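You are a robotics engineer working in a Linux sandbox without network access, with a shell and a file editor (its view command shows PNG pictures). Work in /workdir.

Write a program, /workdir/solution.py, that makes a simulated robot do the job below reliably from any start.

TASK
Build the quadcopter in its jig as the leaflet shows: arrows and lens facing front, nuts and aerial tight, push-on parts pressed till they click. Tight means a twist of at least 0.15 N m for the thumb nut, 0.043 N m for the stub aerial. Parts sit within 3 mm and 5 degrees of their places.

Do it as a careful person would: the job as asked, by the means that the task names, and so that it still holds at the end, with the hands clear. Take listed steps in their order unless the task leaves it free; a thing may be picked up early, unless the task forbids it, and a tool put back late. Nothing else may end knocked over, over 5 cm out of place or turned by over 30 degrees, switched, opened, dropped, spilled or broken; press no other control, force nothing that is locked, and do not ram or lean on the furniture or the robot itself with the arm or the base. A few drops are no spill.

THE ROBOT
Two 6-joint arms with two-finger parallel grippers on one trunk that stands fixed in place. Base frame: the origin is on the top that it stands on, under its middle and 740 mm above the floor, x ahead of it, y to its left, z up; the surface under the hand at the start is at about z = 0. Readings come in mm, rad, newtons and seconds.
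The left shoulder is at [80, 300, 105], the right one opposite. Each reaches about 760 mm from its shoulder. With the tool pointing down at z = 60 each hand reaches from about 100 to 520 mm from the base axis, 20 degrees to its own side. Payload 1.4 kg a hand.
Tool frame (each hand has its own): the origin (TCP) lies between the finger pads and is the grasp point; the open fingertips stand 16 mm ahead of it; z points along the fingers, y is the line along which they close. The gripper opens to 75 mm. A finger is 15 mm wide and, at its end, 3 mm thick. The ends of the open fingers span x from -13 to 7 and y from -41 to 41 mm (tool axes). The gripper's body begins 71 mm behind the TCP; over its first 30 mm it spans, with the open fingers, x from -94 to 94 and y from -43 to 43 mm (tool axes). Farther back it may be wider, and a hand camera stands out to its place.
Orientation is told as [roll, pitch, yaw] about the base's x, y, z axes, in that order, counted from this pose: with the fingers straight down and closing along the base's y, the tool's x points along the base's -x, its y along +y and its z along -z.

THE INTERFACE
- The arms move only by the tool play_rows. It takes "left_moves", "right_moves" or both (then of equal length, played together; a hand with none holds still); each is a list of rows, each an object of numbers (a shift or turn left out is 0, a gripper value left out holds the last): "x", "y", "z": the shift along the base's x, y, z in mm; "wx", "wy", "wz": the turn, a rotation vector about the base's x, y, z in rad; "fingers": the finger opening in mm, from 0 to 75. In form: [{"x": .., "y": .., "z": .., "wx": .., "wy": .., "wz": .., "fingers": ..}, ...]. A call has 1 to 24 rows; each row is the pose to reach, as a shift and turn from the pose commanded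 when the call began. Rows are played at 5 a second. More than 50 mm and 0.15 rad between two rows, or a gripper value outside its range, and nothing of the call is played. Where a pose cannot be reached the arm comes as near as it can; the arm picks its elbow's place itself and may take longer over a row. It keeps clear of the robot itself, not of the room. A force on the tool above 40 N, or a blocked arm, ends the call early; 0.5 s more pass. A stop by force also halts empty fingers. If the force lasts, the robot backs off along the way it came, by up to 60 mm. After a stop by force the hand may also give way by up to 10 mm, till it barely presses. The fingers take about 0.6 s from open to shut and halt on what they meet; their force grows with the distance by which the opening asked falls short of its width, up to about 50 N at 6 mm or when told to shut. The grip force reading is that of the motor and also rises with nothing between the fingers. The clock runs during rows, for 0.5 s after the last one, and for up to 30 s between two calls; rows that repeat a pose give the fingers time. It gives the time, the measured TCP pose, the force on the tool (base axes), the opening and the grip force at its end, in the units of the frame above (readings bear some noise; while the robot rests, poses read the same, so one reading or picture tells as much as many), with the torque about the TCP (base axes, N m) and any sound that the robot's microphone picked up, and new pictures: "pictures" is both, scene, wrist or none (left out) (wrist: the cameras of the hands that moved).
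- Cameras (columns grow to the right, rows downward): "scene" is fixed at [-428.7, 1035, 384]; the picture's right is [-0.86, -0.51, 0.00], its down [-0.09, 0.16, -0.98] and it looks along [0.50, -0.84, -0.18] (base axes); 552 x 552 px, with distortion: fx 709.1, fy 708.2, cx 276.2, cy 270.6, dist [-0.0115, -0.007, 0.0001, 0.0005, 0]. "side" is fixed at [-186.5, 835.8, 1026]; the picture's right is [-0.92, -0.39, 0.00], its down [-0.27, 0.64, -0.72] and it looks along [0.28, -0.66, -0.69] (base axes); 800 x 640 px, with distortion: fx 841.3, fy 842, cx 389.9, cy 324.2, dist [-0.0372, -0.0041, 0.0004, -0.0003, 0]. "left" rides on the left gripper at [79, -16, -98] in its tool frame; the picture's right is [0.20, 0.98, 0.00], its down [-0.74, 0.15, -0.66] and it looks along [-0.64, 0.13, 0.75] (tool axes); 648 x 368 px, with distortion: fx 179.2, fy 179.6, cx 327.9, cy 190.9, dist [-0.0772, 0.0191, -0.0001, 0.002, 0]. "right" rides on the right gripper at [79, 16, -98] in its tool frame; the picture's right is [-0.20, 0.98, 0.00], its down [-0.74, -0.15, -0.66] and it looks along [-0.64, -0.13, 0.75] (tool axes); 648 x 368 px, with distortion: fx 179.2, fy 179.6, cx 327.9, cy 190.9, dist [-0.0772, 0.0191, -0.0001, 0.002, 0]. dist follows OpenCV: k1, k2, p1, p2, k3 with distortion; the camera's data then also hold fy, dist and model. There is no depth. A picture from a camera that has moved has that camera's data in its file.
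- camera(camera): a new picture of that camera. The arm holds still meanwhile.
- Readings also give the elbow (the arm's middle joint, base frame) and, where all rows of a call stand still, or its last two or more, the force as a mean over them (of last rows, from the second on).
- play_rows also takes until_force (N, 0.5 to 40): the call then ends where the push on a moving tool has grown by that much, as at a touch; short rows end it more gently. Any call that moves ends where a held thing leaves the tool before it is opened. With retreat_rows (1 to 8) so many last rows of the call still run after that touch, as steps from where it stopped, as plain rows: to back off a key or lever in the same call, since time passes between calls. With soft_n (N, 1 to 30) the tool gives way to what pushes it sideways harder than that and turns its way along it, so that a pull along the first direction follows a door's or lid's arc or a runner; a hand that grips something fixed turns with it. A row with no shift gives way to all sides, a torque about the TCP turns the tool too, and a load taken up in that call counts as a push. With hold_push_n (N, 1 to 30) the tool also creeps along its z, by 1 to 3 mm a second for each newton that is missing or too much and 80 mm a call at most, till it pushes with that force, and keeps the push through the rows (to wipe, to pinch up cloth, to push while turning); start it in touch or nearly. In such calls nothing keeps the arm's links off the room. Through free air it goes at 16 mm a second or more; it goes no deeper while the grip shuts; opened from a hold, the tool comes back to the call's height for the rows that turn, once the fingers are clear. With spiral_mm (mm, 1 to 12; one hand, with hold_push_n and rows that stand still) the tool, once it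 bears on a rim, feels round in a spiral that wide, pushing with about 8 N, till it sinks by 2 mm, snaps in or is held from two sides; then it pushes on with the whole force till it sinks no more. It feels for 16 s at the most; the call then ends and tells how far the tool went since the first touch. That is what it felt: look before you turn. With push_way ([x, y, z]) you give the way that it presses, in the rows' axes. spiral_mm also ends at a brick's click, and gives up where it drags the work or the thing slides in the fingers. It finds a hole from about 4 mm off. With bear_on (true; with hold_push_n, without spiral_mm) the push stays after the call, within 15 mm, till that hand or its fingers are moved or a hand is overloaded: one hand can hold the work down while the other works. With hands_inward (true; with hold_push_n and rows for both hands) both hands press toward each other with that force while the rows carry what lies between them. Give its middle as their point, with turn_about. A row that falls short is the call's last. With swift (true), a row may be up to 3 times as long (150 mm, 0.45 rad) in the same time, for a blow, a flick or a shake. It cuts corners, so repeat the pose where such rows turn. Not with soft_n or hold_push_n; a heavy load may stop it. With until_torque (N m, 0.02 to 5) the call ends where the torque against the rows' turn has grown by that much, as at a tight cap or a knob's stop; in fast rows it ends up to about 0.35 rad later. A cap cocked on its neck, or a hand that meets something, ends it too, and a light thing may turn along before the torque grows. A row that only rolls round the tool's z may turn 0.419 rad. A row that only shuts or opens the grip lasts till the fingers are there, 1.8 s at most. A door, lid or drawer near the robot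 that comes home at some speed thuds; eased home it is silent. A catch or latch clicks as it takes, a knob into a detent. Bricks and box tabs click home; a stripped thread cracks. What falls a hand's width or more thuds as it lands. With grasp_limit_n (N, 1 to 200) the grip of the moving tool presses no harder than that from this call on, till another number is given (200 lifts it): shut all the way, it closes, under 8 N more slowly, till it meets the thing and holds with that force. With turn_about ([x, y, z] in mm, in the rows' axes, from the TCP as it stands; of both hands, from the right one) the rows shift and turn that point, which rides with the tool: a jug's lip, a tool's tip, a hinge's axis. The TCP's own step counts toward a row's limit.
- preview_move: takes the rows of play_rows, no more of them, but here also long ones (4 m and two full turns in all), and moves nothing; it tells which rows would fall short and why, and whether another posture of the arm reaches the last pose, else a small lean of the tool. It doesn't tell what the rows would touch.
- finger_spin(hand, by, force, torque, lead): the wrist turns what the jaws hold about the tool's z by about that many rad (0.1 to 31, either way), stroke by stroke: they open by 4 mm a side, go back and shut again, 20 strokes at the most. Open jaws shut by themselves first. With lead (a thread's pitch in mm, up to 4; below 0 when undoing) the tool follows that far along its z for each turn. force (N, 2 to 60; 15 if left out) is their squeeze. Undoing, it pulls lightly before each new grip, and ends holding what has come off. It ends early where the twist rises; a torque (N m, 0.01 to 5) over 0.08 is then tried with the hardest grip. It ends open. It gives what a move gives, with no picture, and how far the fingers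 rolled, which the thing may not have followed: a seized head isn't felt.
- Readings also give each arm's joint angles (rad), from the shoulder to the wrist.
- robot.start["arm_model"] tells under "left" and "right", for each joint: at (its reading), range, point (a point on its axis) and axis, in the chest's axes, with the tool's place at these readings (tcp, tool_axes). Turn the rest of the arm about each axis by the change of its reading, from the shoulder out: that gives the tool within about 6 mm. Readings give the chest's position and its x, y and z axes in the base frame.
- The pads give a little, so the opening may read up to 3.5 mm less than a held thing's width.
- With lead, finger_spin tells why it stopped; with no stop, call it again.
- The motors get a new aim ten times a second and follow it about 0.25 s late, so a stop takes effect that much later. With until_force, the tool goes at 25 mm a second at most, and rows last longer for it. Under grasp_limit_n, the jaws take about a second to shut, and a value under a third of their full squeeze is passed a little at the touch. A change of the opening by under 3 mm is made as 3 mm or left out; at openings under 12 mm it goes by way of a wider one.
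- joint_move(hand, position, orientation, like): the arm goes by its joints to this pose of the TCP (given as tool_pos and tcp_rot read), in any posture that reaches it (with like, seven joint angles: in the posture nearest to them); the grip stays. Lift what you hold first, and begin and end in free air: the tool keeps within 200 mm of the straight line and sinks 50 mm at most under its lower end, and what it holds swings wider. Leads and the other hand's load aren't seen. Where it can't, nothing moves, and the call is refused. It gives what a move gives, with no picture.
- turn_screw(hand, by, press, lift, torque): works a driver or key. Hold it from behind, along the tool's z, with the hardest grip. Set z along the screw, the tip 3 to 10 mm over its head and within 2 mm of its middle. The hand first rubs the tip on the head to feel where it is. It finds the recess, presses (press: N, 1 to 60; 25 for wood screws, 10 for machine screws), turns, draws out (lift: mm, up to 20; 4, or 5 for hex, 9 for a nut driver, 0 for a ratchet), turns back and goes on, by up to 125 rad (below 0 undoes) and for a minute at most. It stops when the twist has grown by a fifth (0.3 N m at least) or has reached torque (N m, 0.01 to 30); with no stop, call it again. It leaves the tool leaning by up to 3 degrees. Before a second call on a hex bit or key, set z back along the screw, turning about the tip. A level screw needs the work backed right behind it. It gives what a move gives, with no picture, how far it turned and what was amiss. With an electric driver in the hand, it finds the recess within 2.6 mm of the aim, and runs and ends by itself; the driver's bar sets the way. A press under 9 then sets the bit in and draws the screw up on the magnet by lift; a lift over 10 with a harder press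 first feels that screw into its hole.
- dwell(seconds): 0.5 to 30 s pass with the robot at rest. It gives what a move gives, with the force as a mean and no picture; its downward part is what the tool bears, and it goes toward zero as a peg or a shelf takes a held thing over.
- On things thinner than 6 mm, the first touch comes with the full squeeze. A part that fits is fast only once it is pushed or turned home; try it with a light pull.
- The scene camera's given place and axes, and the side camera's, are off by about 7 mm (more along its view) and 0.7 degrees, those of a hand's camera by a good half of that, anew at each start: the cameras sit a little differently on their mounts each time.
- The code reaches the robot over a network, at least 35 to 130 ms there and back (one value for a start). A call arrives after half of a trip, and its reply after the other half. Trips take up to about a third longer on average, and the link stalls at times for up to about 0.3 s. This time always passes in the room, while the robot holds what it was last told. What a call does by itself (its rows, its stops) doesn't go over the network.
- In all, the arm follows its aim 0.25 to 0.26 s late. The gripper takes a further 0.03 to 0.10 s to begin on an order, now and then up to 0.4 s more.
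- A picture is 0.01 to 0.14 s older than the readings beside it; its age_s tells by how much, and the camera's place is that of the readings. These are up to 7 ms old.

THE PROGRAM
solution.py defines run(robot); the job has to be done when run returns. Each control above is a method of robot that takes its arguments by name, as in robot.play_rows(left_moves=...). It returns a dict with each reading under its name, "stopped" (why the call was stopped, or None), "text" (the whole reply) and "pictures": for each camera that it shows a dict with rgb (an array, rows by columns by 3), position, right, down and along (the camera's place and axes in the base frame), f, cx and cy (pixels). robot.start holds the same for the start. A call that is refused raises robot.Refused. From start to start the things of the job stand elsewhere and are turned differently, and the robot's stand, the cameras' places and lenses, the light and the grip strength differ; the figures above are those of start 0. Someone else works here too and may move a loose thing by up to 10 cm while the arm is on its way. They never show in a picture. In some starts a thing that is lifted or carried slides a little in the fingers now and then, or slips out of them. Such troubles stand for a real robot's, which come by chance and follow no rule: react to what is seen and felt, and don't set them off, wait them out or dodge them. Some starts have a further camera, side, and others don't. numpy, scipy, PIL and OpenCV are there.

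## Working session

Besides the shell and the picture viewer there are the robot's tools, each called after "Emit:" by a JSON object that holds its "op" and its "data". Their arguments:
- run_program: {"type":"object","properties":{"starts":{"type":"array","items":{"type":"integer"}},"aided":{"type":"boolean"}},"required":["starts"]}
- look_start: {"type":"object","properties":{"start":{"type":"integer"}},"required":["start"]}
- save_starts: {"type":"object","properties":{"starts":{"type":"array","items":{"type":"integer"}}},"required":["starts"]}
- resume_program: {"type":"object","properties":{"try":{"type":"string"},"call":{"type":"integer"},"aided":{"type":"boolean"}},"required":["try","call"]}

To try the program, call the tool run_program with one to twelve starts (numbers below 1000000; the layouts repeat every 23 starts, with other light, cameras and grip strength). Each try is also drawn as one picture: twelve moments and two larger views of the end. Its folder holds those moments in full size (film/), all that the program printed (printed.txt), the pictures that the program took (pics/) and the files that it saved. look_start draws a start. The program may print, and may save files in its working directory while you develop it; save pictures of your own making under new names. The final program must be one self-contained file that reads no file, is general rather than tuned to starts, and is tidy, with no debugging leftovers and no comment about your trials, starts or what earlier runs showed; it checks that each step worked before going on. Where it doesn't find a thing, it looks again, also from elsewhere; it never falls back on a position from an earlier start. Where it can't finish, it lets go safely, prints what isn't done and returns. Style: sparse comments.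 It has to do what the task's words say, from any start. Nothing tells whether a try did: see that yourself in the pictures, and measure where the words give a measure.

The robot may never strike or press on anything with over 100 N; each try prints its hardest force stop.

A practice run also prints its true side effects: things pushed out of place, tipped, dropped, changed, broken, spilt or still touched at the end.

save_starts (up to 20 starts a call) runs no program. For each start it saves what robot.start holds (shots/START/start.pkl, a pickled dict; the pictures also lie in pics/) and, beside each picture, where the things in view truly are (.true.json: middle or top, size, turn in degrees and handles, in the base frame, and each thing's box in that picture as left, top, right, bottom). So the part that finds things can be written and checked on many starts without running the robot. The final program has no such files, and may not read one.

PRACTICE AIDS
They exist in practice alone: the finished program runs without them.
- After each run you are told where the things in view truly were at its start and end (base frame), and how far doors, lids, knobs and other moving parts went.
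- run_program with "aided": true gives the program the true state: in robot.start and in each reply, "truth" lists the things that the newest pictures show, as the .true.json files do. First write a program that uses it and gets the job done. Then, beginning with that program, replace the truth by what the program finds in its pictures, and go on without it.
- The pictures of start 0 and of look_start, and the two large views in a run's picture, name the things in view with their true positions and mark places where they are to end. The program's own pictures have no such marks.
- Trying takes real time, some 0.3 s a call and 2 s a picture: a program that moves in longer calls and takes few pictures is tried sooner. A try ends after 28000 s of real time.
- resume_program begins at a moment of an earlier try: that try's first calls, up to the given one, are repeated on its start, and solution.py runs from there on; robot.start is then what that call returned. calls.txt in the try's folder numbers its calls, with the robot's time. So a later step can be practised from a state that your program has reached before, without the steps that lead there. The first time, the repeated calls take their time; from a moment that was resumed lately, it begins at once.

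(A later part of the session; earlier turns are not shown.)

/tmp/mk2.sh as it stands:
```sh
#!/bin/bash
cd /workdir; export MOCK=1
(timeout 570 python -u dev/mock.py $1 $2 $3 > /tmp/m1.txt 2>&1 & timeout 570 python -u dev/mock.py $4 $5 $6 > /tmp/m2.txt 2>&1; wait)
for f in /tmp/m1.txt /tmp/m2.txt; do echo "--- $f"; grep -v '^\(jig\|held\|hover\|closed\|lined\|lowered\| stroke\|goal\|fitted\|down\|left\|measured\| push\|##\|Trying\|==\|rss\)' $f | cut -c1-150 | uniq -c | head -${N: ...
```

```bash
cd /workdir; cat src/l_fit.py
```

```text
# ---------------------------------------------------------------- fitting parts

Thread = collections.namedtuple('Thread', 'length pitch twist')
THREADS = {NUT: Thread(5.0, 0.8, 0.22), AERIAL: Thread(2.1, 0.7, 0.08)}
PROPS = (TEAL_PROP, ORANGE_PROP)
PUSHED = (CONTROLLER, DOME, NOSE, PUCK, *PROPS)
PLAY_IN_JIG = spread_of((0.7, 0.7, 0.05), (0.05, 0.05, 1.2))
PLAY_ON_STUDS = spread_of((1.8, 1.8, 0.1), (0.1, 0.1, 2))
TRIALS = [(0, 0), (0, 0), (0, 0), (1.5, 0), (-1.5, 0), (0, 1.5), (0, -1.5)]
STIRS = [(4, 2.5), (6, 3)]
BOXES = {BATTERY: (14.35, 28, 0), NOSE: (9.9, 10.95, 0)}
# How a box goes into its pocket: its lean, and its lowest corner's offset outwards and over the rim.
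LEANING = [(0.25, -2, 3), (0.25, -2, -3.3), (0.25, 3.3, -3.3), (0, 3, -4.3)]
SLACK = 1.4


def arc(a, b, step):
    """Angles from a to b that slow down at the end."""
    shares = np.linspace(0, 1, int(abs(b - a) / step) + 2)[1:-1]
    return a + (b - a) * np.r_[shares, (shares[-1:] + 3) / 4, 1]


class Fitter(Handler):
    """Brings held parts to their seats.

    fast lists the parts that can no longer shift on the base plate; host is the one of them that is to carry the next.
    sighted holds the last seen poses of the host, the base plate and the jig, as the hand reckons them.
    """

    def __init__(self, cell):
        super().__init__(cell)
        self.fast, self.host, self.frame, self.sighted = [], None, PLATE, []

    def aim_at(self, host, but=None):
        own = inv(self.cell.jig.T)
        solids = [s.moved(own @ part.T) for part in self.fast if part not in (host, but) for s in part.model.solids]
        self.host, self.frame = host, Model(PLATE.solids + solids, 1.5)

    def jig_scene(self, but=None):
        jig = self.cell.jig
        rest = [part for part in self.cell.standing(but)[1:] if part not in self.fast]
        return ([Body(self.host.model, self.host.T, PLAY_ON_STUDS)] if self.host else []) + [
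            Body(self.frame, jig.T, PLAY_IN_JIG), Body(STAND, jig.T), *backdrop(rest, jig.T[:3, 3], 200)]

    def sight(self, hand):
        """The correction to the hand's own reckoning, from a look at the jig, and how far its load has slid."""
        view, scene = self.cell.look(hand), self.jig_scene()
        view.spread, expected = spread_of(1.5, 0.3), scene[0].T
        view.riders += [(hand.load.model, hand.grip)] if hand.load else []
        fit([view], scene, (4, 2.5, 1.5))
        note('jig', view, scene[0], gap_between(view.T, hand.camera()), gap_between(scene[0].T, expected))
        view.spread, view.riders = None, view.riders[:1]
        self.sighted = [hand.camera() @ inv(view.T) @ body.T for body in scene[:3]]
        return expected @ inv(self.sighted[0]), self.check_grip(hand, view, scene) if hand.load else 0

    def height(self, hand, goal, bias):
        return self.held_at(hand, bias)[2, 3] - goal[2, 3]

    def stir(self, hand, aim, bias, reach, press):
        """Slides the held part round on what it has come to rest on, bearing down lightly, so that it drops in."""
        centre = self.tool_for(hand, shifted(aim, (self.height(hand, aim, bias) - press) * UP), bias)
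        way = [reach * share * rz(k * PI / 4 + reach)[0] for k, share in enumerate(np.linspace(0.4, 1, 20))]
        hand.play(hand.readings(np.array([shifted(centre, shift) for shift in way])))
        note(' stirred', gap_between(self.held_at(hand, bias), aim), hand)

    def lean_in(self, hand, aim, bias, attempt):
        """Slides a box's lowest corner into that of its pocket and stands it up there, if there is room to lean it."""
        kind, ways = hand.load.kind, []
        for out in np.c_[CORNERS, np.zeros(4)] if kind in BOXES else ():
            corner, axis = out * BOXES[kind], unit(np.cross(UP, out))
            tools = np.array([self.tool_for(hand, aim @ pose(corner + push * out + (ENTRY[kind] + z) * UP, rot(lean * axis))
                                            @ pose(-corner), bias) for lean, push, z in LEANING])
            q = hand.readings(tools)
            if hand.slack(q).min() > 0.02 and self.cell.heights.room(hand.side, hand.frames(q[1:3]), hand.gap, 0).min() > -0.2:
                ways.append(tools)
        if ways:
            above, *inside = sorted(ways, key=lambda tools: tools[0, 2, 2])[attempt % len(ways)]
            hand.line(above)
            hand.settle(above, 0.8, 2)
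            for tool in inside:
                hand.line(tool, 2)
                note(' lean', gap_between(hand.tool(), tool), hand)
        return bool(ways)

    def lower(self, hand, aim, bias, low, high):
        """Lowers the held part towards low, and tells whether it has got under high without slipping off sideways."""
        for stirring in (None, *STIRS):
            if stirring:
                self.stir(hand, aim, bias, *stirring)
            hand.line(self.tool_for(hand, shifted(aim, low * UP), bias), 2)
            note('lowered', gap_between(self.held_at(hand, bias), aim), hand, said(hand))
            if self.height(hand, aim, bias) < high:
                return norm((self.held_at(hand, bias) - aim)[:2, 3]) < 3.6
        return False

    def entries(self, hand, goal, fussy):
        """Sets the held part onto what guides it, time after time; yields whenever it seems to have gone on."""
        kind = hand.load.kind
        entry, rest = ENTRY[kind], THREADS[kind].length if kind in THREADS else 1.2 * (kind in PUSHED)
        stages = [(entry - 5.5, entry - 2.5)] * (entry - rest > 6) + [(rest - 3, min(rest + 2.2, (rest + entry) / 2 - 0.2))]
        self.cell.travel(hand, hand.readings(self.tool_for(hand, shifted(goal, (entry + 9) * UP))))
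        (bias, slid), misjudged = self.sight(hand), np.zeros(3)
        for attempt, trial in enumerate(TRIALS):
            if slid > 2.5 and fussy:
                raise Fault(f'the {kind.name} has slid in the fingers')
            aim = shifted(goal, np.r_[trial, 0])
            above = shifted(aim, (entry + 2.5) * UP)
            hand.line(self.tool_for(hand, above, bias))
            hand.settle(self.tool_for(hand, above, bias), 1.2, 1)
            bias, slid = self.sight(hand)
            bias = shifted(bias, -misjudged)
            if not self.lean_in(hand, aim, bias, attempt):
                hand.settle(self.tool_for(hand, above, bias), 0.5, 4)
                note('lined up', gap_between(self.held_at(hand, bias), goal), misjudged)
            went_on = all(self.lower(hand, aim, bias, *stage) for stage in stages)
            # A part that comes to rest on top of its pins shows how the camera has misjudged the depth.
            excess, ray = self.height(hand, goal, bias) - entry + 1.5, (goal - hand.camera())[:3, 3]
            if kind in (CONTROLLER, *PROPS) and abs(excess) < 3 and norm((self.held_at(hand, bias) - aim)[:2, 3]) < 4.6:
                misjudged += 0.7 * excess * ray / ray[2]
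            if went_on:
                yield bias, attempt
            hand.line(shifted(hand.tool(), (entry + 2.5 - self.height(hand, goal, bias)) * UP), 4)

    def push(self, hand, forces):
        """Pushes straight down, ever harder, till it clicks or the fingers slide."""
        start, sunk = hand.tool(), 0
        for force in forces:
            if self.clicked(hand) or sunk > 3.5 + 0.15 * force:
                break
            sunk = start[2, 3] - hand.bear_down(shifted(start, -sunk * UP), force)
            note(' push', force, 'sunk %.1f' % sunk, gap_between(hand.tool(), start), hand, said(hand))
        hand.bear_down(shifted(start, -min(sunk, 1.5) * UP), 0.5)
        return self.clicked(hand)

    def clicked(self, hand):
        return any('snap' in sound or 'click' in sound for sound in hand.sounds)

    def press_from_above(self, hand, part):
        """Presses with the fingertips on a part that stands in its place."""
        gap = 7 * (part.kind in PROPS)
        top = part.model.corners[:, 2].max() - 0.3 * gap
        tools = np.array([pose((top + 6 * abs(np.sin(tilt))) * UP, rz(turn) @ ry(tilt) @ DOWN) @ pose(-FINGER_END * UP)
                          for tilt in np.arange(-3, 4) * 0.15 for turn in np.arange(24) * PI / 12])
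        cost = Planner(self.cell, part, part.T).costs(hand, part.T[None], tools, gap, 60, 14)[:, 0]
        tool = part.T @ tools[(cost + np.nan_to_num(abs(hand.readings(part.T @ tools) - hand.q)).max(1)).argmin()]
        self.cell.travel(hand, hand.readings(shifted(tool, 14 * UP)))
        hand.fingers(gap)
        tool = inv(self.sight(hand)[0]) @ tool
        hand.line(shifted(tool, 4 * UP))
        hand.settle(shifted(tool, 4 * UP))
        hand.line(shifted(tool, -2 * UP), 2)
        self.push(hand, (9, 16, 21, 25, 29, 33))
        hand.rise(HOVER)
        return self.clicked(hand)

    def turning(self, hand, kind, seat, seated):
        """The postures, by clockwise angle and height, that turn a part on its stud, and the angles' free range.

        seat and seated are the poses of the part and the tool at the thread's end, as the hand reckons them.
        """
        def postures(angles, heights):
            return hand.readings(np.array([pose(seat[:3, 3] + z * UP, rz(-a)) @ pose(-seat[:3, 3]) @ seated
                                           for a, z in np.broadcast(angles, heights)]))

        angles = np.arange(-4.2, 4.21, 0.1)
        q = postures(angles, 0)
        free = hand.slack(q) > 0.035
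        free[free] = self.cell.heights.room(hand.side, hand.frames(q[free]), opening(HOLDS[kind][0], True), -1) > -0.2
        return (postures, angles[~free & (angles < -0.25)].max(initial=-4.2) + 0.1,
                angles[~free & (angles > 0.25)].min(initial=4.2) - 0.1)

    def screw(self, hand, kind, seat, seated, length):
        """Runs a part down so much of its thread, stroke by stroke, till the twist has risen twice at the same spot."""
        thread, width, wide = THREADS[kind], HOLDS[kind][0].width, opening(HOLDS[kind][0], True) - 1
        postures, first, last = self.turning(hand, kind, seat, seated)
        home, whole = 2 * PI / thread.pitch * np.array([length, thread.length])
        angle, turned, rises, tight = 0, 0, 0, False
        while not tight and turned < 2 * whole and hand.gap > width - 6:
            near = rises or turned + last - angle > home - 2
            way = arc(angle, last, 0.09 if near else 0.24)
            heights = np.maximum(length - (turned + way - angle) * thread.pitch / 2 / PI, 0) - 2 * (turned < 5)
            rose = hand.play(postures(way, heights), swift=not near, until_torque=thread.twist * (1 if near else 1.5))
            reached = wrap(heading(seated) - heading(hand.tool()) - (angle + last) / 2) + (angle + last) / 2
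            rises = (rises + 1 if reached - angle < 0.6 else 1) if rose else 0
            note(' stroke', 'turned %.2f' % (turned + reached - angle), hand, hand.reply[hand.side + '_torque'], said(hand)[:70])
            if rose and reached < last - 0.1:
                way = arc(reached, min(reached + 0.3, last), 0.06)
                hand.play(postures(way, heights[0]))
                reached = way[-1]
                note(' stroke', 'on', hand, hand.reply[hand.side + '_torque'], said(hand)[:70])
            turned += reached - angle
            tight = rises > (1 if turned >= 0.9 * home else 5)
            if not tight:
                angle = max(first, reached - 1.3) if rose else first
                back = postures(np.r_[[reached] * 2, arc(reached, angle, 0.24), [angle] * 4], max(heights[-1], 0))
                hand.play(back, {0: wide, len(back) - 3: 0}, swift=True)
        hand.fingers(wide)
        hand.rise(HOVER)
        return tight

    def reach_round(self, hand, hold, T, grasp):
        """Brings the open fingers down round a fitted part, and returns its pose as the hand reckons it."""
        self.cell.travel(hand, hand.readings(shifted(T @ grasp, HOVER * UP)))
        hand.fingers(opening(hold, True))
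        T = inv(self.sight(hand)[0]) @ T
        self.descend(hand, T @ grasp)
        return T

    def reach_round_thread(self, hand, part):
        hold, plan = HOLDS[part.kind][0], Planner(self.cell, part, part.T)
        grasp = grasps(part.kind, 0, hold)
        cost = plan.onward(hand, hold, grasp, 0)
        g, k = np.unravel_index(cost.argmin(), cost.shape)
        seat = self.reach_round(hand, hold, plan.places[k], grasp[g])
        return seat, seat @ grasp[g]

    def screw_again(self, hand, part):
        poses = self.reach_round_thread(hand, part)
        hand.fingers(0)
        return self.screw(hand, part.kind, *poses, 0)

    def slacken(self, hand, nut):
        postures, first, last = self.turning(hand, NUT, *self.reach_round_thread(hand, nut))
        start = np.clip(first + SLACK, 0, last)
        ahead = np.r_[arc(0, start, 0.12), [start] * 4]
        hand.play(postures(np.r_[ahead, arc(start, max(start - SLACK, first), 0.12)], 0), {len(ahead) - 3: 0})
        hand.fingers(opening(HOLDS[NUT][0], True))
        hand.rise(HOVER)

    def straighten(self, arm, seat, stop):
        """Swings a loose motor arm to its seat on the base plate, and on to where it is with the plate at its stop."""
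        hold, plan = HOLDS[ARM][-1], Planner(self.cell, arm, arm.T)
        grasp = grasps(ARM, 0, hold)
        cost = np.array([plan.costs(hand, arm.T[None], grasp, opening(hold, True), 30)[:, 0] for hand in self.cell.hands])
        h, g = np.unravel_index(cost.argmin(), cost.shape)
        if np.isfinite(cost[h, g]):
            hand = self.cell.hands[h]
            self.aim_at(arm)
            self.reach_round(hand, hold, arm.T, grasp[g])
            hand.fingers(0)
            _, plate, jig = self.sighted
            for T in (plate, jig @ stop):
                hand.settle(T @ seat @ grasp[g], 0.4)
                note(' straightened', gap_between(hand.tool(), T @ seat @ grasp[g]), hand, gap_between(inv(jig) @ plate, stop))
            hand.fingers(opening(hold, True))
            hand.rise(HOVER)
            arm.T = self.cell.jig.T @ seat

    def fit_part(self, leg, fussy):
        """Fits the held part, and tells whether it has been felt or heard to go home."""
        hand, goal, part = leg.hand, leg.target, leg.hand.load
        hand.sounds = []
        for bias, attempt in self.entries(hand, goal, fussy):
            if part.kind in THREADS:
                seated = self.tool_for(hand, goal, bias)
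                self.leave(hand, goal, 0, 'fitted')
                return self.screw(hand, part.kind, inv(bias) @ goal, seated, THREADS[part.kind].length)
            home = part.kind not in PUSHED or self.push(hand, (8, 13, 17, 20, 23))
            if home or self.height(hand, goal, bias) < 1 + attempt / 4:
                self.let_go(hand, opening(leg.hold, False), goal, 0, 'fitted')
                return home or self.clicked(hand)
        raise Fault(f'the {part.kind.name} does not go into its place')

    def seen_in_place(self, view, part):
        seen, scene = Part(part.kind, part.T), self.jig_scene(part)
        seen.spread, view.spread = spread_of((1.5, 1.5, 1.5), (1, 1, 2)), spread_of(1.5, 0.3)
        fit([view], [*scene, seen], (4, 2.5, 1.5))
        judge(view, seen, scene)
        note('fitted', view, seen, gap_between(seen.T, scene[0].T @ inv(self.host.T if self.host else self.cell.jig.T) @ part.T))
        return seen.shown > 0.15 and seen.extent > 40 and seen.support + max(seen.match, 0) > 0.3

    def stays_in_place(self, hand, part):
        """Looks whether a part sits where it was left. It counts as lost only once it has been found elsewhere."""
        cell, views = self.cell, []
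        for slant in (None, 0.2, 0.65):
            view = cell.look(hand) if slant is None else cell.look_at(hand, part.middle(), 190, slant)
            if view and self.seen_in_place(view, part):
                return True
            views += filter(None, [view])
        cell.find_again([part], views)
        if cell.missing(part.kind):
            cell.parts.append(part)
            cell.remap()
        return part in cell.parts

    def measure(self, parts, hand):
        """Finds how the fitted parts truly sit on the base plate, and tells how that lies in the jig."""
        cell = self.cell
        views = [cell.look_at(hand, cell.jig.T[:3, 3] + DECK * UP, 190, slant) for slant in (0.1, 0.65)]
        views, scene = [view for view in views if view], [Body(self.frame, cell.jig.T, PLAY_IN_JIG), Body(STAND, cell.jig.T)]
        seen = [Body(part.model, part.T, PLAY_ON_STUDS) for part in parts]
        for view in views:
            view.spread = spread_of(1.5, 0.3)
        fit(views, scene + seen, (5, 3, 2, 1.5))
        for part, body in zip(parts, seen):
            T = cell.jig.T @ inv(scene[0].T) @ body.T
            note('measured', part.kind.name, body, gap_between(T, part.T))
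            part.T = T
        cell.remap()
        return inv(cell.jig.T) @ scene[0].T
```

```bash
cd /workdir; /tmp/mk2.sh 13 1 0.05 19 2 0.1
```

```text
--- /tmp/m1.txt
      1 missing []
      1 blocked [-0.6 -0.6  2.7 -0.3  0.3 -0.1] gap 30.2 F [0 0 0] 
      1    FAULT ('the right hand has met something',) descend:29 < take:56 < do_step:60 < _ds:3 < build:133
      1 blocked [ 1.3  0.3  3.  -0.2 -0.5  0.1] gap 25.2 F [0 0 0] 
      1    FAULT ('the left hand has met something',) descend:29 < take:56 < do_step:60 < _ds:3 < build:133
      1 askew [0.1 0.  0.1 0.1] [ 0.  -0.   0.1  0.1] [-0. -0.  0. -0. -0. -0.]
      1  lean [ 0.4 -0.5  0.3  0.  -0.1 -0.1] gap 54.8 F [0 0 0]
      1  lean [ 0.3 -1.  -1.5 -0.1  0.2  0.1] gap 54.8 F [0 0 0]
      1  lean [-0.3  0.7  0.4  0.1 -0.1  0. ] gap 54.8 F [0 0 0]
      1  lean [-0.5  0.6 -1.   0.1  0.1  0.1] gap 20.8 F [0 0 0]
      1  lean [-0.8  0.2  1.  -0.1 -0.   0. ] gap 20.8 F [0 0 0]
      1  lean [ 0.1  1.  -0.8  0.1  0.4 -0. ] gap 20.8 F [0 0 0]
      1 MOCK moved stub aerial
      1    FAULT ('the stub aerial is not where it was',) take:54 < do_step:60 < _ds:3 < build:133 < finish_run:13
      1 MOCK slip orange propeller
      1    FAULT ('the orange propeller has slipped out',) play:90 < _logged:77 < sweep:102 < travel:141 < entries:103
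      1 ALL DONE []
      1 END t 2037 cpu 225 rss 286
      1 unseated [] unclicked []
--- /tmp/m2.txt
      1 missing []
      1 MOCK slip motor arm
      1    FAULT ('the motor arm has slipped out',) play:90 < _logged:77 < sweep:102 < travel:141 < put_down:106
      1 MOCK slip thumb nut
      1    FAULT ('the thumb nut has slipped out',) play:90 < _logged:77 < sweep:102 < travel:141 < entries:103
      1 askew [0.1 0.1 0.1 0.1] [-0.1 -0.   0.1 -0. ] [-0.1 -0.  -0.  -0.  -0.   0. ]
      1  stirred [ 3.8 -0.6  0.6 -0.1  0.1 -0.1] gap 30.8 F [0 0 0]
      1  stirred [-3.1 -5.5  0.1 -0.1  0.1 -0.1] gap 30.8 F [0 0 0]
      2  stirred [ 3.7 -0.6  1.2 -0.1  0.1 -0.1] gap 30.8 F [0 0 0]
      1  stirred [ 3.8 -0.6  1.2 -0.1  0.1 -0.1] gap 30.8 F [0 0 0]
      1  stirred [ 3.6 -0.7  1.2 -0.1  0.1 -0.1] gap 30.8 F [0 0 0]
      1  stirred [ 3.8 -0.6  1.2 -0.1  0.1 -0.1] gap 30.8 F [0 0 0]
      1    FAULT ('the flight controller does not go into its place',) fit_part:264 < _fp:104 < do_step:62 < _ds:3 < build:133
      1  stirred [ 3.6 -0.7  3.2 -0.   0.1 -0.1] gap 30.9 F [0.  0.  1.6]
      1  stirred [-3.2 -5.6  0.  -0.   0.1 -0.1] gap 30.9 F [0 0 0]
      1  stirred [ 4.   0.2  1.4  0.1 -0.   0. ] gap 30.8 F [0 0 0]
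      1  stirred [-2.9 -4.8  3.2  0.1 -0.   0. ] gap 30.8 F [0.  0.  1.4]
      1  stirred [ 4.   0.2  2.   0.1 -0.   0. ] gap 30.8 F [0 0 0]
      1  stirred [ 4.1  0.1  2.   0.1 -0.  -0. ] gap 30.8 F [0 0 0]
      1  stirred [ 4.   0.2  2.   0.1 -0.   0. ] gap 30.8 F [0 0 0]
      1  stirred [-2.9 -4.8  3.8  0.1 -0.   0. ] gap 30.8 F [0.  0.  1.4]
     14    FAULT ('the dome cover does not go into its place',) fit_part:264 < _fp:104 < do_step:62 < _ds:3 < build:133
      1 !!!! GIVEUP the dome cover could not be fitted
      1 Traceback (most recent call last):
      1   File "<string>", line 13, in finish_run
      1   File "/workdir/src/m_job.py", line 133, in build
      1     part = self.do_step(step)
      1   File "<string>", line 3, in _ds
      1   File "/workdir/src/m_job.py", line 77, in do_step
      1     raise GiveUp(f'the {step.kind.name} could not be fitted')
```

```bash
cd /workdir; cat src/g_hand.py src/k_handle.py
```

```text
# ---------------------------------------------------------------- one arm

BAND = np.array([0.15, 0.27, 0.2, 0.17, 0.17, 0.15]) * DEG
STIFFNESS = np.array([80., 80, 80, 10, 10, 10])
ROW_KEYS = ('x', 'y', 'z', 'wx', 'wy', 'wz')


class Fault(Exception):
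    """A step went wrong, and may be tried again."""


class Moved(Fault):
    """A part no longer lies where it was seen."""


class GiveUp(Exception):
    """The job cannot be finished."""


class Hand:
    """An arm with its gripper and camera.

    q is what the joints read and aim what they were last told; friction keeps the two up to BAND apart.
    load is the part in the fingers and grip its pose in the camera's frame. failed lists postures that went wrong.
    """

    def __init__(self, robot, side, calibration):
        self.robot, self.side, self.cal = robot, side, calibration
        self.q = self.load = self.hold = self.grip = self.held_gap = None
        self.sounds = []
        self.lag, self.finger_fits, self.table_colours, self.failed = 0.0, [], [], []
        self.read(robot.start)
        self.aim = self.q

    def read(self, reply):
        turn = Rotation.from_euler('xyz', reply[self.side + '_tcp_rot']).as_matrix() @ DOWN
        q = joints(self.side, pose(reply[self.side + '_tool_pos'], turn))
        q = np.where(np.isfinite(q), q, np.delete(reply[self.side + '_joint angles'], 2))
        if self.q is not None:
            self.lag = np.clip(self.lag + (q[0] - self.q[0]) / (0.08 * DEG), -1, 1)
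        self.q, self.reply = q, reply
        self.sounds += [str(reply['heard'])] if reply.get('heard') else []
        self.gap, self.force = reply[self.side + '_finger_gap'], np.array(reply[self.side + '_force'])

    def frames(self, q=None):
        return self.cal.frames(self.side, self.q if q is None else q, self.lag)

    def tool(self, q=None):
        return self.frames(q)[..., -1, :, :] @ FLANGE

    def camera(self):
        return self.tool() @ self.cal.mount(self.side)

    def readings(self, T):
        return self.cal.readings(self.side, T, self.lag)

    def slack(self, q):
        """Both the readings and the true angles have to stay within the joints' ranges."""
        return np.minimum(slack(q), slack(q + self.cal.errors[self.side][OFFSET]) - 0.02)

    def within_range(self, q):
        offset = self.cal.errors[self.side][OFFSET]
        return np.clip(q, JOINT_LOW + np.maximum(0.02 - offset, 0) + 0.03, JOINT_HIGH - np.maximum(0.02 + offset, 0) - 0.03)

    def play(self, aims, fingers=None, look=False, **how):
        """Plays joint aims as rows and tells why they were stopped, if they were. fingers maps rows to openings."""
        if not np.isfinite(aims).all():
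            raise Fault(f'the {self.side} arm cannot reach there')
        jump = gap_between(forward(self.side, aims[0]), forward(self.side, self.aim))
        if max(norm(jump[:3]) / 49, norm(jump[3:]) / 0.145) > (3 if how.get('swift') else 1):
            self.ease(aims[0], 0)
        for k in range(0, len(aims), 24):
            start = forward(self.side, self.aim)
            steps = np.array([gap_between(T, start) for T in forward(self.side, aims[k:k + 24])])
            for before, step in zip(steps[:, 3:], steps[1:, 3:]):
                step -= 2 * PI * unit(step) * (norm(step - before) > PI)
            rows = [dict(zip(ROW_KEYS, step.tolist())) for step in steps]
            for row, gap in (fingers or {}).items():
                if k <= row < k + 24:
                    rows[row - k]['fingers'] = float(gap)
            try:
                self.read(self.robot.play_rows(**{self.side + '_moves': rows}, pictures='wrist' if look else 'none', **how))
            except self.robot.Refused as refusal:
                raise Fault(f'a move was refused: {refusal}') from None
            stopped = self.reply['stopped'] or 'short' in self.reply['text'] and 'fell short'
            self.aim = self.q if stopped else aims[k:k + 24][-1]
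            if self.load and self.gap < self.held_gap - 6:
                raise Fault(f'the {self.load.kind.name} has slipped out')
            if stopped:
                return stopped
        return None

    def sweep(self, q, stride=40):
        """Goes straight through joint space, easing in and out."""
        lead = np.where(abs(q - self.q) > 0.3 * DEG, np.sign(q - self.q) * BAND, np.clip(self.aim - self.q, -3 * BAND, 3 * BAND))
        T = forward(self.side, np.linspace(self.aim, q + lead, 21))
        moves, turns = norm(np.diff(T[:, :3, 3], axis=0)), norm(norm(np.diff(T[:, :3, :3], axis=0))) / np.sqrt(2)
        steps = np.r_[0.4, np.ones(int(20 * max(moves.max() / stride, turns.max() / 0.125))), 0.6, 0.25, 0.06]
        aims = self.aim + (steps.cumsum() / steps.sum())[:, None] * (q + lead - self.aim)
        stopped = self.play(aims)
        if not stopped and abs(self.q - q).max() > 1.5 * DEG:
            stopped = self.play(np.array([self.aim] * 4))
        miss = gap_between(forward(self.side, q), forward(self.side, self.q))
        if stopped or norm(miss[:3]) > 12 or norm(miss[3:]) > 5 * DEG:
            note('held up', said(self), self.q, q, self)
            self.relax()
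            raise Fault(f'the {self.side} arm was held up on its way')
        self.aim = self.aim + 0.4 * (self.q - q)

    def line(self, T, stride=10, **how):
        """Goes in a straight line to a true pose."""
        here = self.tool()
        step = gap_between(T, here)
        n = int(max(norm(step[:3]) / stride, norm(step[3:]) / 0.1)) + 1
        q = self.readings(np.array([nudged(here, step * k / n) for k in range(n + 1)]))
        if self.slack(q[1:]).min() < min(self.slack(q[0]), 0):
            raise Fault(f'the {self.side} arm cannot reach there')
        way, lead = q[-1] - q[0], self.aim - self.q
        lead = np.where(abs(way) > 0.07 * DEG, np.sign(way) * np.maximum(np.sign(way) * lead, 0.8 * BAND), lead)
        return self.play(q[1:] + np.clip(lead, -3 * BAND, 3 * BAND), **how)

    def settle(self, T, within=0.7, tries=3):
        """Takes out what friction has left between the tool and a pose."""
        for _ in range(tries):
            miss = gap_between(T, self.tool())
            if norm(miss[:3] * [1, 1, 0.7]) < within and norm(miss[3:]) < within * DEG:
                break
            self.line(T)

    def rise(self, height):
        """Goes straight up, as far as the arm reaches."""
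        ups = np.array([shifted(self.tool(), h * UP) for h in np.linspace(height, 1, 9)])
        within = self.slack(self.readings(ups)) > 0.002
        if within.any():
            self.line(ups[within.argmax()])

    def bear_down(self, T, force):
        """Pushes straight down on what holds the tool up at T, and tells how high the tool then truly is."""
        q = self.readings(T)
        frames = links(self.side, q)
        torques = force * np.cross(joint_axes(frames), forward(self.side, q)[:3, 3] - frames[:, :3, 3])[:, 2] / 1000
        flex = torques * self.cal.errors[self.side][FLEX]
        self.ease(q - flex - torques / STIFFNESS)
        return self.tool(self.q + flex)[2, 3]

    def ease(self, aim, rest=2):
        """Shifts the aim gently, and waits there for so many rows."""
        step = gap_between(forward(self.side, aim), forward(self.side, self.aim))
        n = int(max(norm(step[:3]) / 8, norm(step[3:]) / 0.05)) + 1
        return self.play(np.vstack([np.linspace(self.aim, aim, n + 1)[1:]] + [aim] * rest))

    def relax(self):
        """Stops pressing on whatever the arm touches, and takes where it comes to rest as the aim."""
        self.ease(self.q)
        self.aim = self.q

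    def fingers(self, gap):
        self.play(np.array([self.aim] * 3), {0: gap})

    def picture(self):
        self.play(self.aim[None], look=True)
        view = View(self.reply['pictures'][self.side], self.camera())
        view.side, view.q, view.lag, view.gap = self.side, self.q, self.lag, self.gap
        return view

    def find_mount(self, view):
        """Places the camera on the gripper by where it sees the open fingers."""
        seen, fingers = copy.copy(view), Body(gripper_model(round(self.gap)), np.eye(4))
        seen.T, seen.spread, seen.riders = MOUNT[self.side], spread_of(2.6, 0.4), []
        fit([seen], [fingers], (7, 4, 2.5))
        if fingers.support > 0.55:
            self.finger_fits.append(gap_between(seen.T, MOUNT[self.side]))
            self.cal.set_mount(self.side, np.median(self.finger_fits, 0), seen.doubt)


# ---------------------------------------------------------------- taking and leaving parts

class Handler:
    """Takes parts from the table and puts them down on it."""

    def __init__(self, cell):
        self.cell = cell

    def tool_for(self, hand, T, bias=np.eye(4)):
        """The tool pose that has the held part at T; bias corrects the hand's own reckoning."""
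        return inv(bias) @ T @ inv(self.cell.cal.mount(hand.side) @ hand.grip)

    def held_at(self, hand, bias=np.eye(4)):
        return bias @ hand.camera() @ hand.grip

    def descend(self, hand, tool):
        """Brings the open fingers down round a part; where they are to reach the table, till they touch it."""
        for height, stride in ((6, 10), (0, 3)):
            T = shifted(tool, height * UP)
            hand.line(T, stride)
            for tries_left in (2, 1, 0):
                hand.settle(T, 1.0 if height else 0.8, 2)
                if norm(gap_between(hand.tool(), T)[:3]) < 3:
                    break
                if hand.force[2] > 5 or not tries_left:
                    note('blocked', gap_between(hand.tool(), tool), hand, said(hand))
                    raise Fault(f'the {hand.side} hand has met something')
        if apply(tool, finger_points(FINGER_TIP, hand.gap))[:, 2].min() < 1.5 and hand.force[2] < 2.5:
            hand.line(shifted(tool, -1.3 * UP), 2)

    def as_gripped(self, hand, T, hold):
        """The pose of a part once the fingers have centred it, and whether they have also squared it."""
        tool, point = hand.tool(), apply(T, hold.point)
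        y, square = tool[:3, 1], hold.faces is not None and hand.gap < hold.faces[1] + 0.5
        axis = T[:3, :3] @ hold.faces[0] if square else y if hold.faces else unit(y - T[:3, 2] * (T[:3, 2] @ y))
        turn = np.cross(axis * np.sign(axis @ y), y)
        return pose(point + y * ((tool[:3, 3] - point) @ y), rot(unit(turn) * np.arcsin(norm(turn)))) @ pose(-point) @ T, square

    def take(self, part, leg, fussy=True):
        cell, hand, hold = self.cell, leg.hand, leg.hold
        view = cell.look_at(hand, part.middle(), 200)
        part.T = leg.source
        if view and not cell.review(view, part.middle()):
            raise Moved('something has been moved')
        hand.fingers(opening(hold, True))
        cell.travel(hand, hand.readings(shifted(part.T @ leg.grasp, HOVER * UP)))
        view = cell.look(hand)
        seen = refit(view, part, cell.standing(part), 4, 6)
        note('hover', view, seen, gap_between(seen.T, part.T), hand)
        if seen.is_gone() or fussy and not seen.seems_there():
            cell.find_again([part], [view])
            raise Moved(f'the {part.kind.name} is not where it was')
        part.T = seen.T if seen.support > 0.3 else part.T
        self.descend(hand, part.T @ leg.grasp)
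        hand.fingers(0)
        if not (5 if hold.penalty else hold.width - 4.5) < hand.gap < hold.width + 2:
            raise Fault(f'the fingers have shut on {hand.gap:.0f} mm, which is not the {part.kind.name}')
        T, square = self.as_gripped(hand, part.T, hold)
        view = cell.look(hand)
        seen = refit(view, Part(part.kind, T), cell.standing(part), 3, 3, 0.35 if square else 4)
        note('closed', view, seen, gap_between(seen.T, T), hand, gap_between(part.T @ leg.grasp, hand.tool()))
        hand.grip = inv(view.T) @ (seen.T if seen.support > 0.25 else T)
        hand.load, hand.hold, hand.held_gap, part.state = part, hold, hand.gap, 'held'
        if hold.penalty:
            self.check_grip(hand, view, cell.standing())
        cell.remap()
        hand.rise(HOVER)

    def check_grip(self, hand, view, scene):
        """Finds the held part anew, and tells how far it has slid in the fingers."""
        kind, axes, was = hand.load.kind, (view.T @ inv(self.cell.cal.mount(hand.side)))[:3, :3], view.T @ hand.grip
        scene, tries = backdrop(scene, was[:3, 3], 220), []
        pivot = (view.T @ inv(self.cell.cal.mount(hand.side)) @ [0, 0, FINGER_END - 5, 1])[:3]
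        for swing, wide in [(0, 0), (0, 1), (-0.15, 1), (0.15, 1), (-0.35, 1), (0.35, 1)]:
            seen = Part(kind, pose(pivot, rot(swing * axes[:, 1])) @ pose(-pivot) @ was)
            seen.spread = spread_of((3, 1, 3), (3, 8, 5), axes) if wide else spread_of((0.4, 0.3, 0.4), 0.4, axes)
            fit([view], [seen, *scene], (5, 3, 2, 1.5) if wide else (2, 1.5), 8 * wide)
            judge(view, seen, scene)
            tries.append((seen.support + 0.5 * seen.match - 0.12 * wide - 0.15 * abs(swing), seen))
            if wide and tries[0][0] > max(tries[1][0], 0.35):
                break
        seen = max(tries, key=lambda t: t[0])[1]
        slid = norm(apply(seen.T, kind.model.corners) - apply(was, kind.model.corners)).max() * (seen is not tries[0][1])
        note('held', view, seen, gap_between(seen.T, was), np.round([t[0] for t in tries], 2), 'slid %.1f' % slid)
        hand.grip = inv(view.T) @ seen.T if slid else hand.grip
        return slid

    def leave(self, hand, T, rest, state):
        part, hand.load = hand.load, None
        part.T, part.rest, part.state = T, rest, state
        self.cell.remap()

    def let_go(self, hand, gap, T, rest, state):
        self.leave(hand, T, rest, state)
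        hand.fingers(gap)
        hand.rise(HOVER)

    def put_down(self, leg, goal):
        cell, hand, part = self.cell, leg.hand, leg.hand.load
        for _ in range(2):
            grasp = inv(cell.cal.mount(hand.side) @ hand.grip)
            if leg.last or norm(gap_between(grasp, leg.grasp)[3:]) > 5 * DEG:
                leg = Planner(cell, part, goal).way_down(leg, grasp)
            cell.travel(hand, hand.readings(shifted(self.tool_for(hand, leg.target), HOVER * UP)))
            if self.check_grip(hand, cell.look(hand), cell.standing()) < 3:
                break
        tool = self.tool_for(hand, leg.target)
        hand.line(shifted(tool, 4 * UP))
        hand.settle(shifted(tool, 4 * UP), 1.0, 2)
        hand.line(shifted(tool, -2 * UP), 2)
        note('down', gap_between(hand.tool(), tool), hand)
        self.let_go(hand, opening(leg.hold, False), laid_flat(part.kind, leg.rest, leg.target), leg.rest, 'loose')
        view = cell.look(hand)
        seen = refit(view, part, cell.standing(part), 3, 5)
        note('left', view, seen, gap_between(seen.T, part.T))
        if seen.seems_there():
            part.T = seen.T
            cell.remap()
        elif seen.is_gone():
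            cell.find_again([part], [view])

    def back_off(self, hand):
        """Leaves the hand a little higher than it was, and open unless it holds a part."""
        part = hand.load
        if part and hand.gap < hand.held_gap - 6:
            hand.load, part.T, part.state = None, pose(hand.tool()[:3, 3] * [1, 1, 0]), 'loose'
            self.cell.find_again([part], [self.cell.look(hand)])
        elif self.cell.room(hand, hand.q) < 6:
            hand.relax()
            if not part:
                hand.fingers(min(hand.gap + 10, 75))
            hand.rise(HOVER)
```

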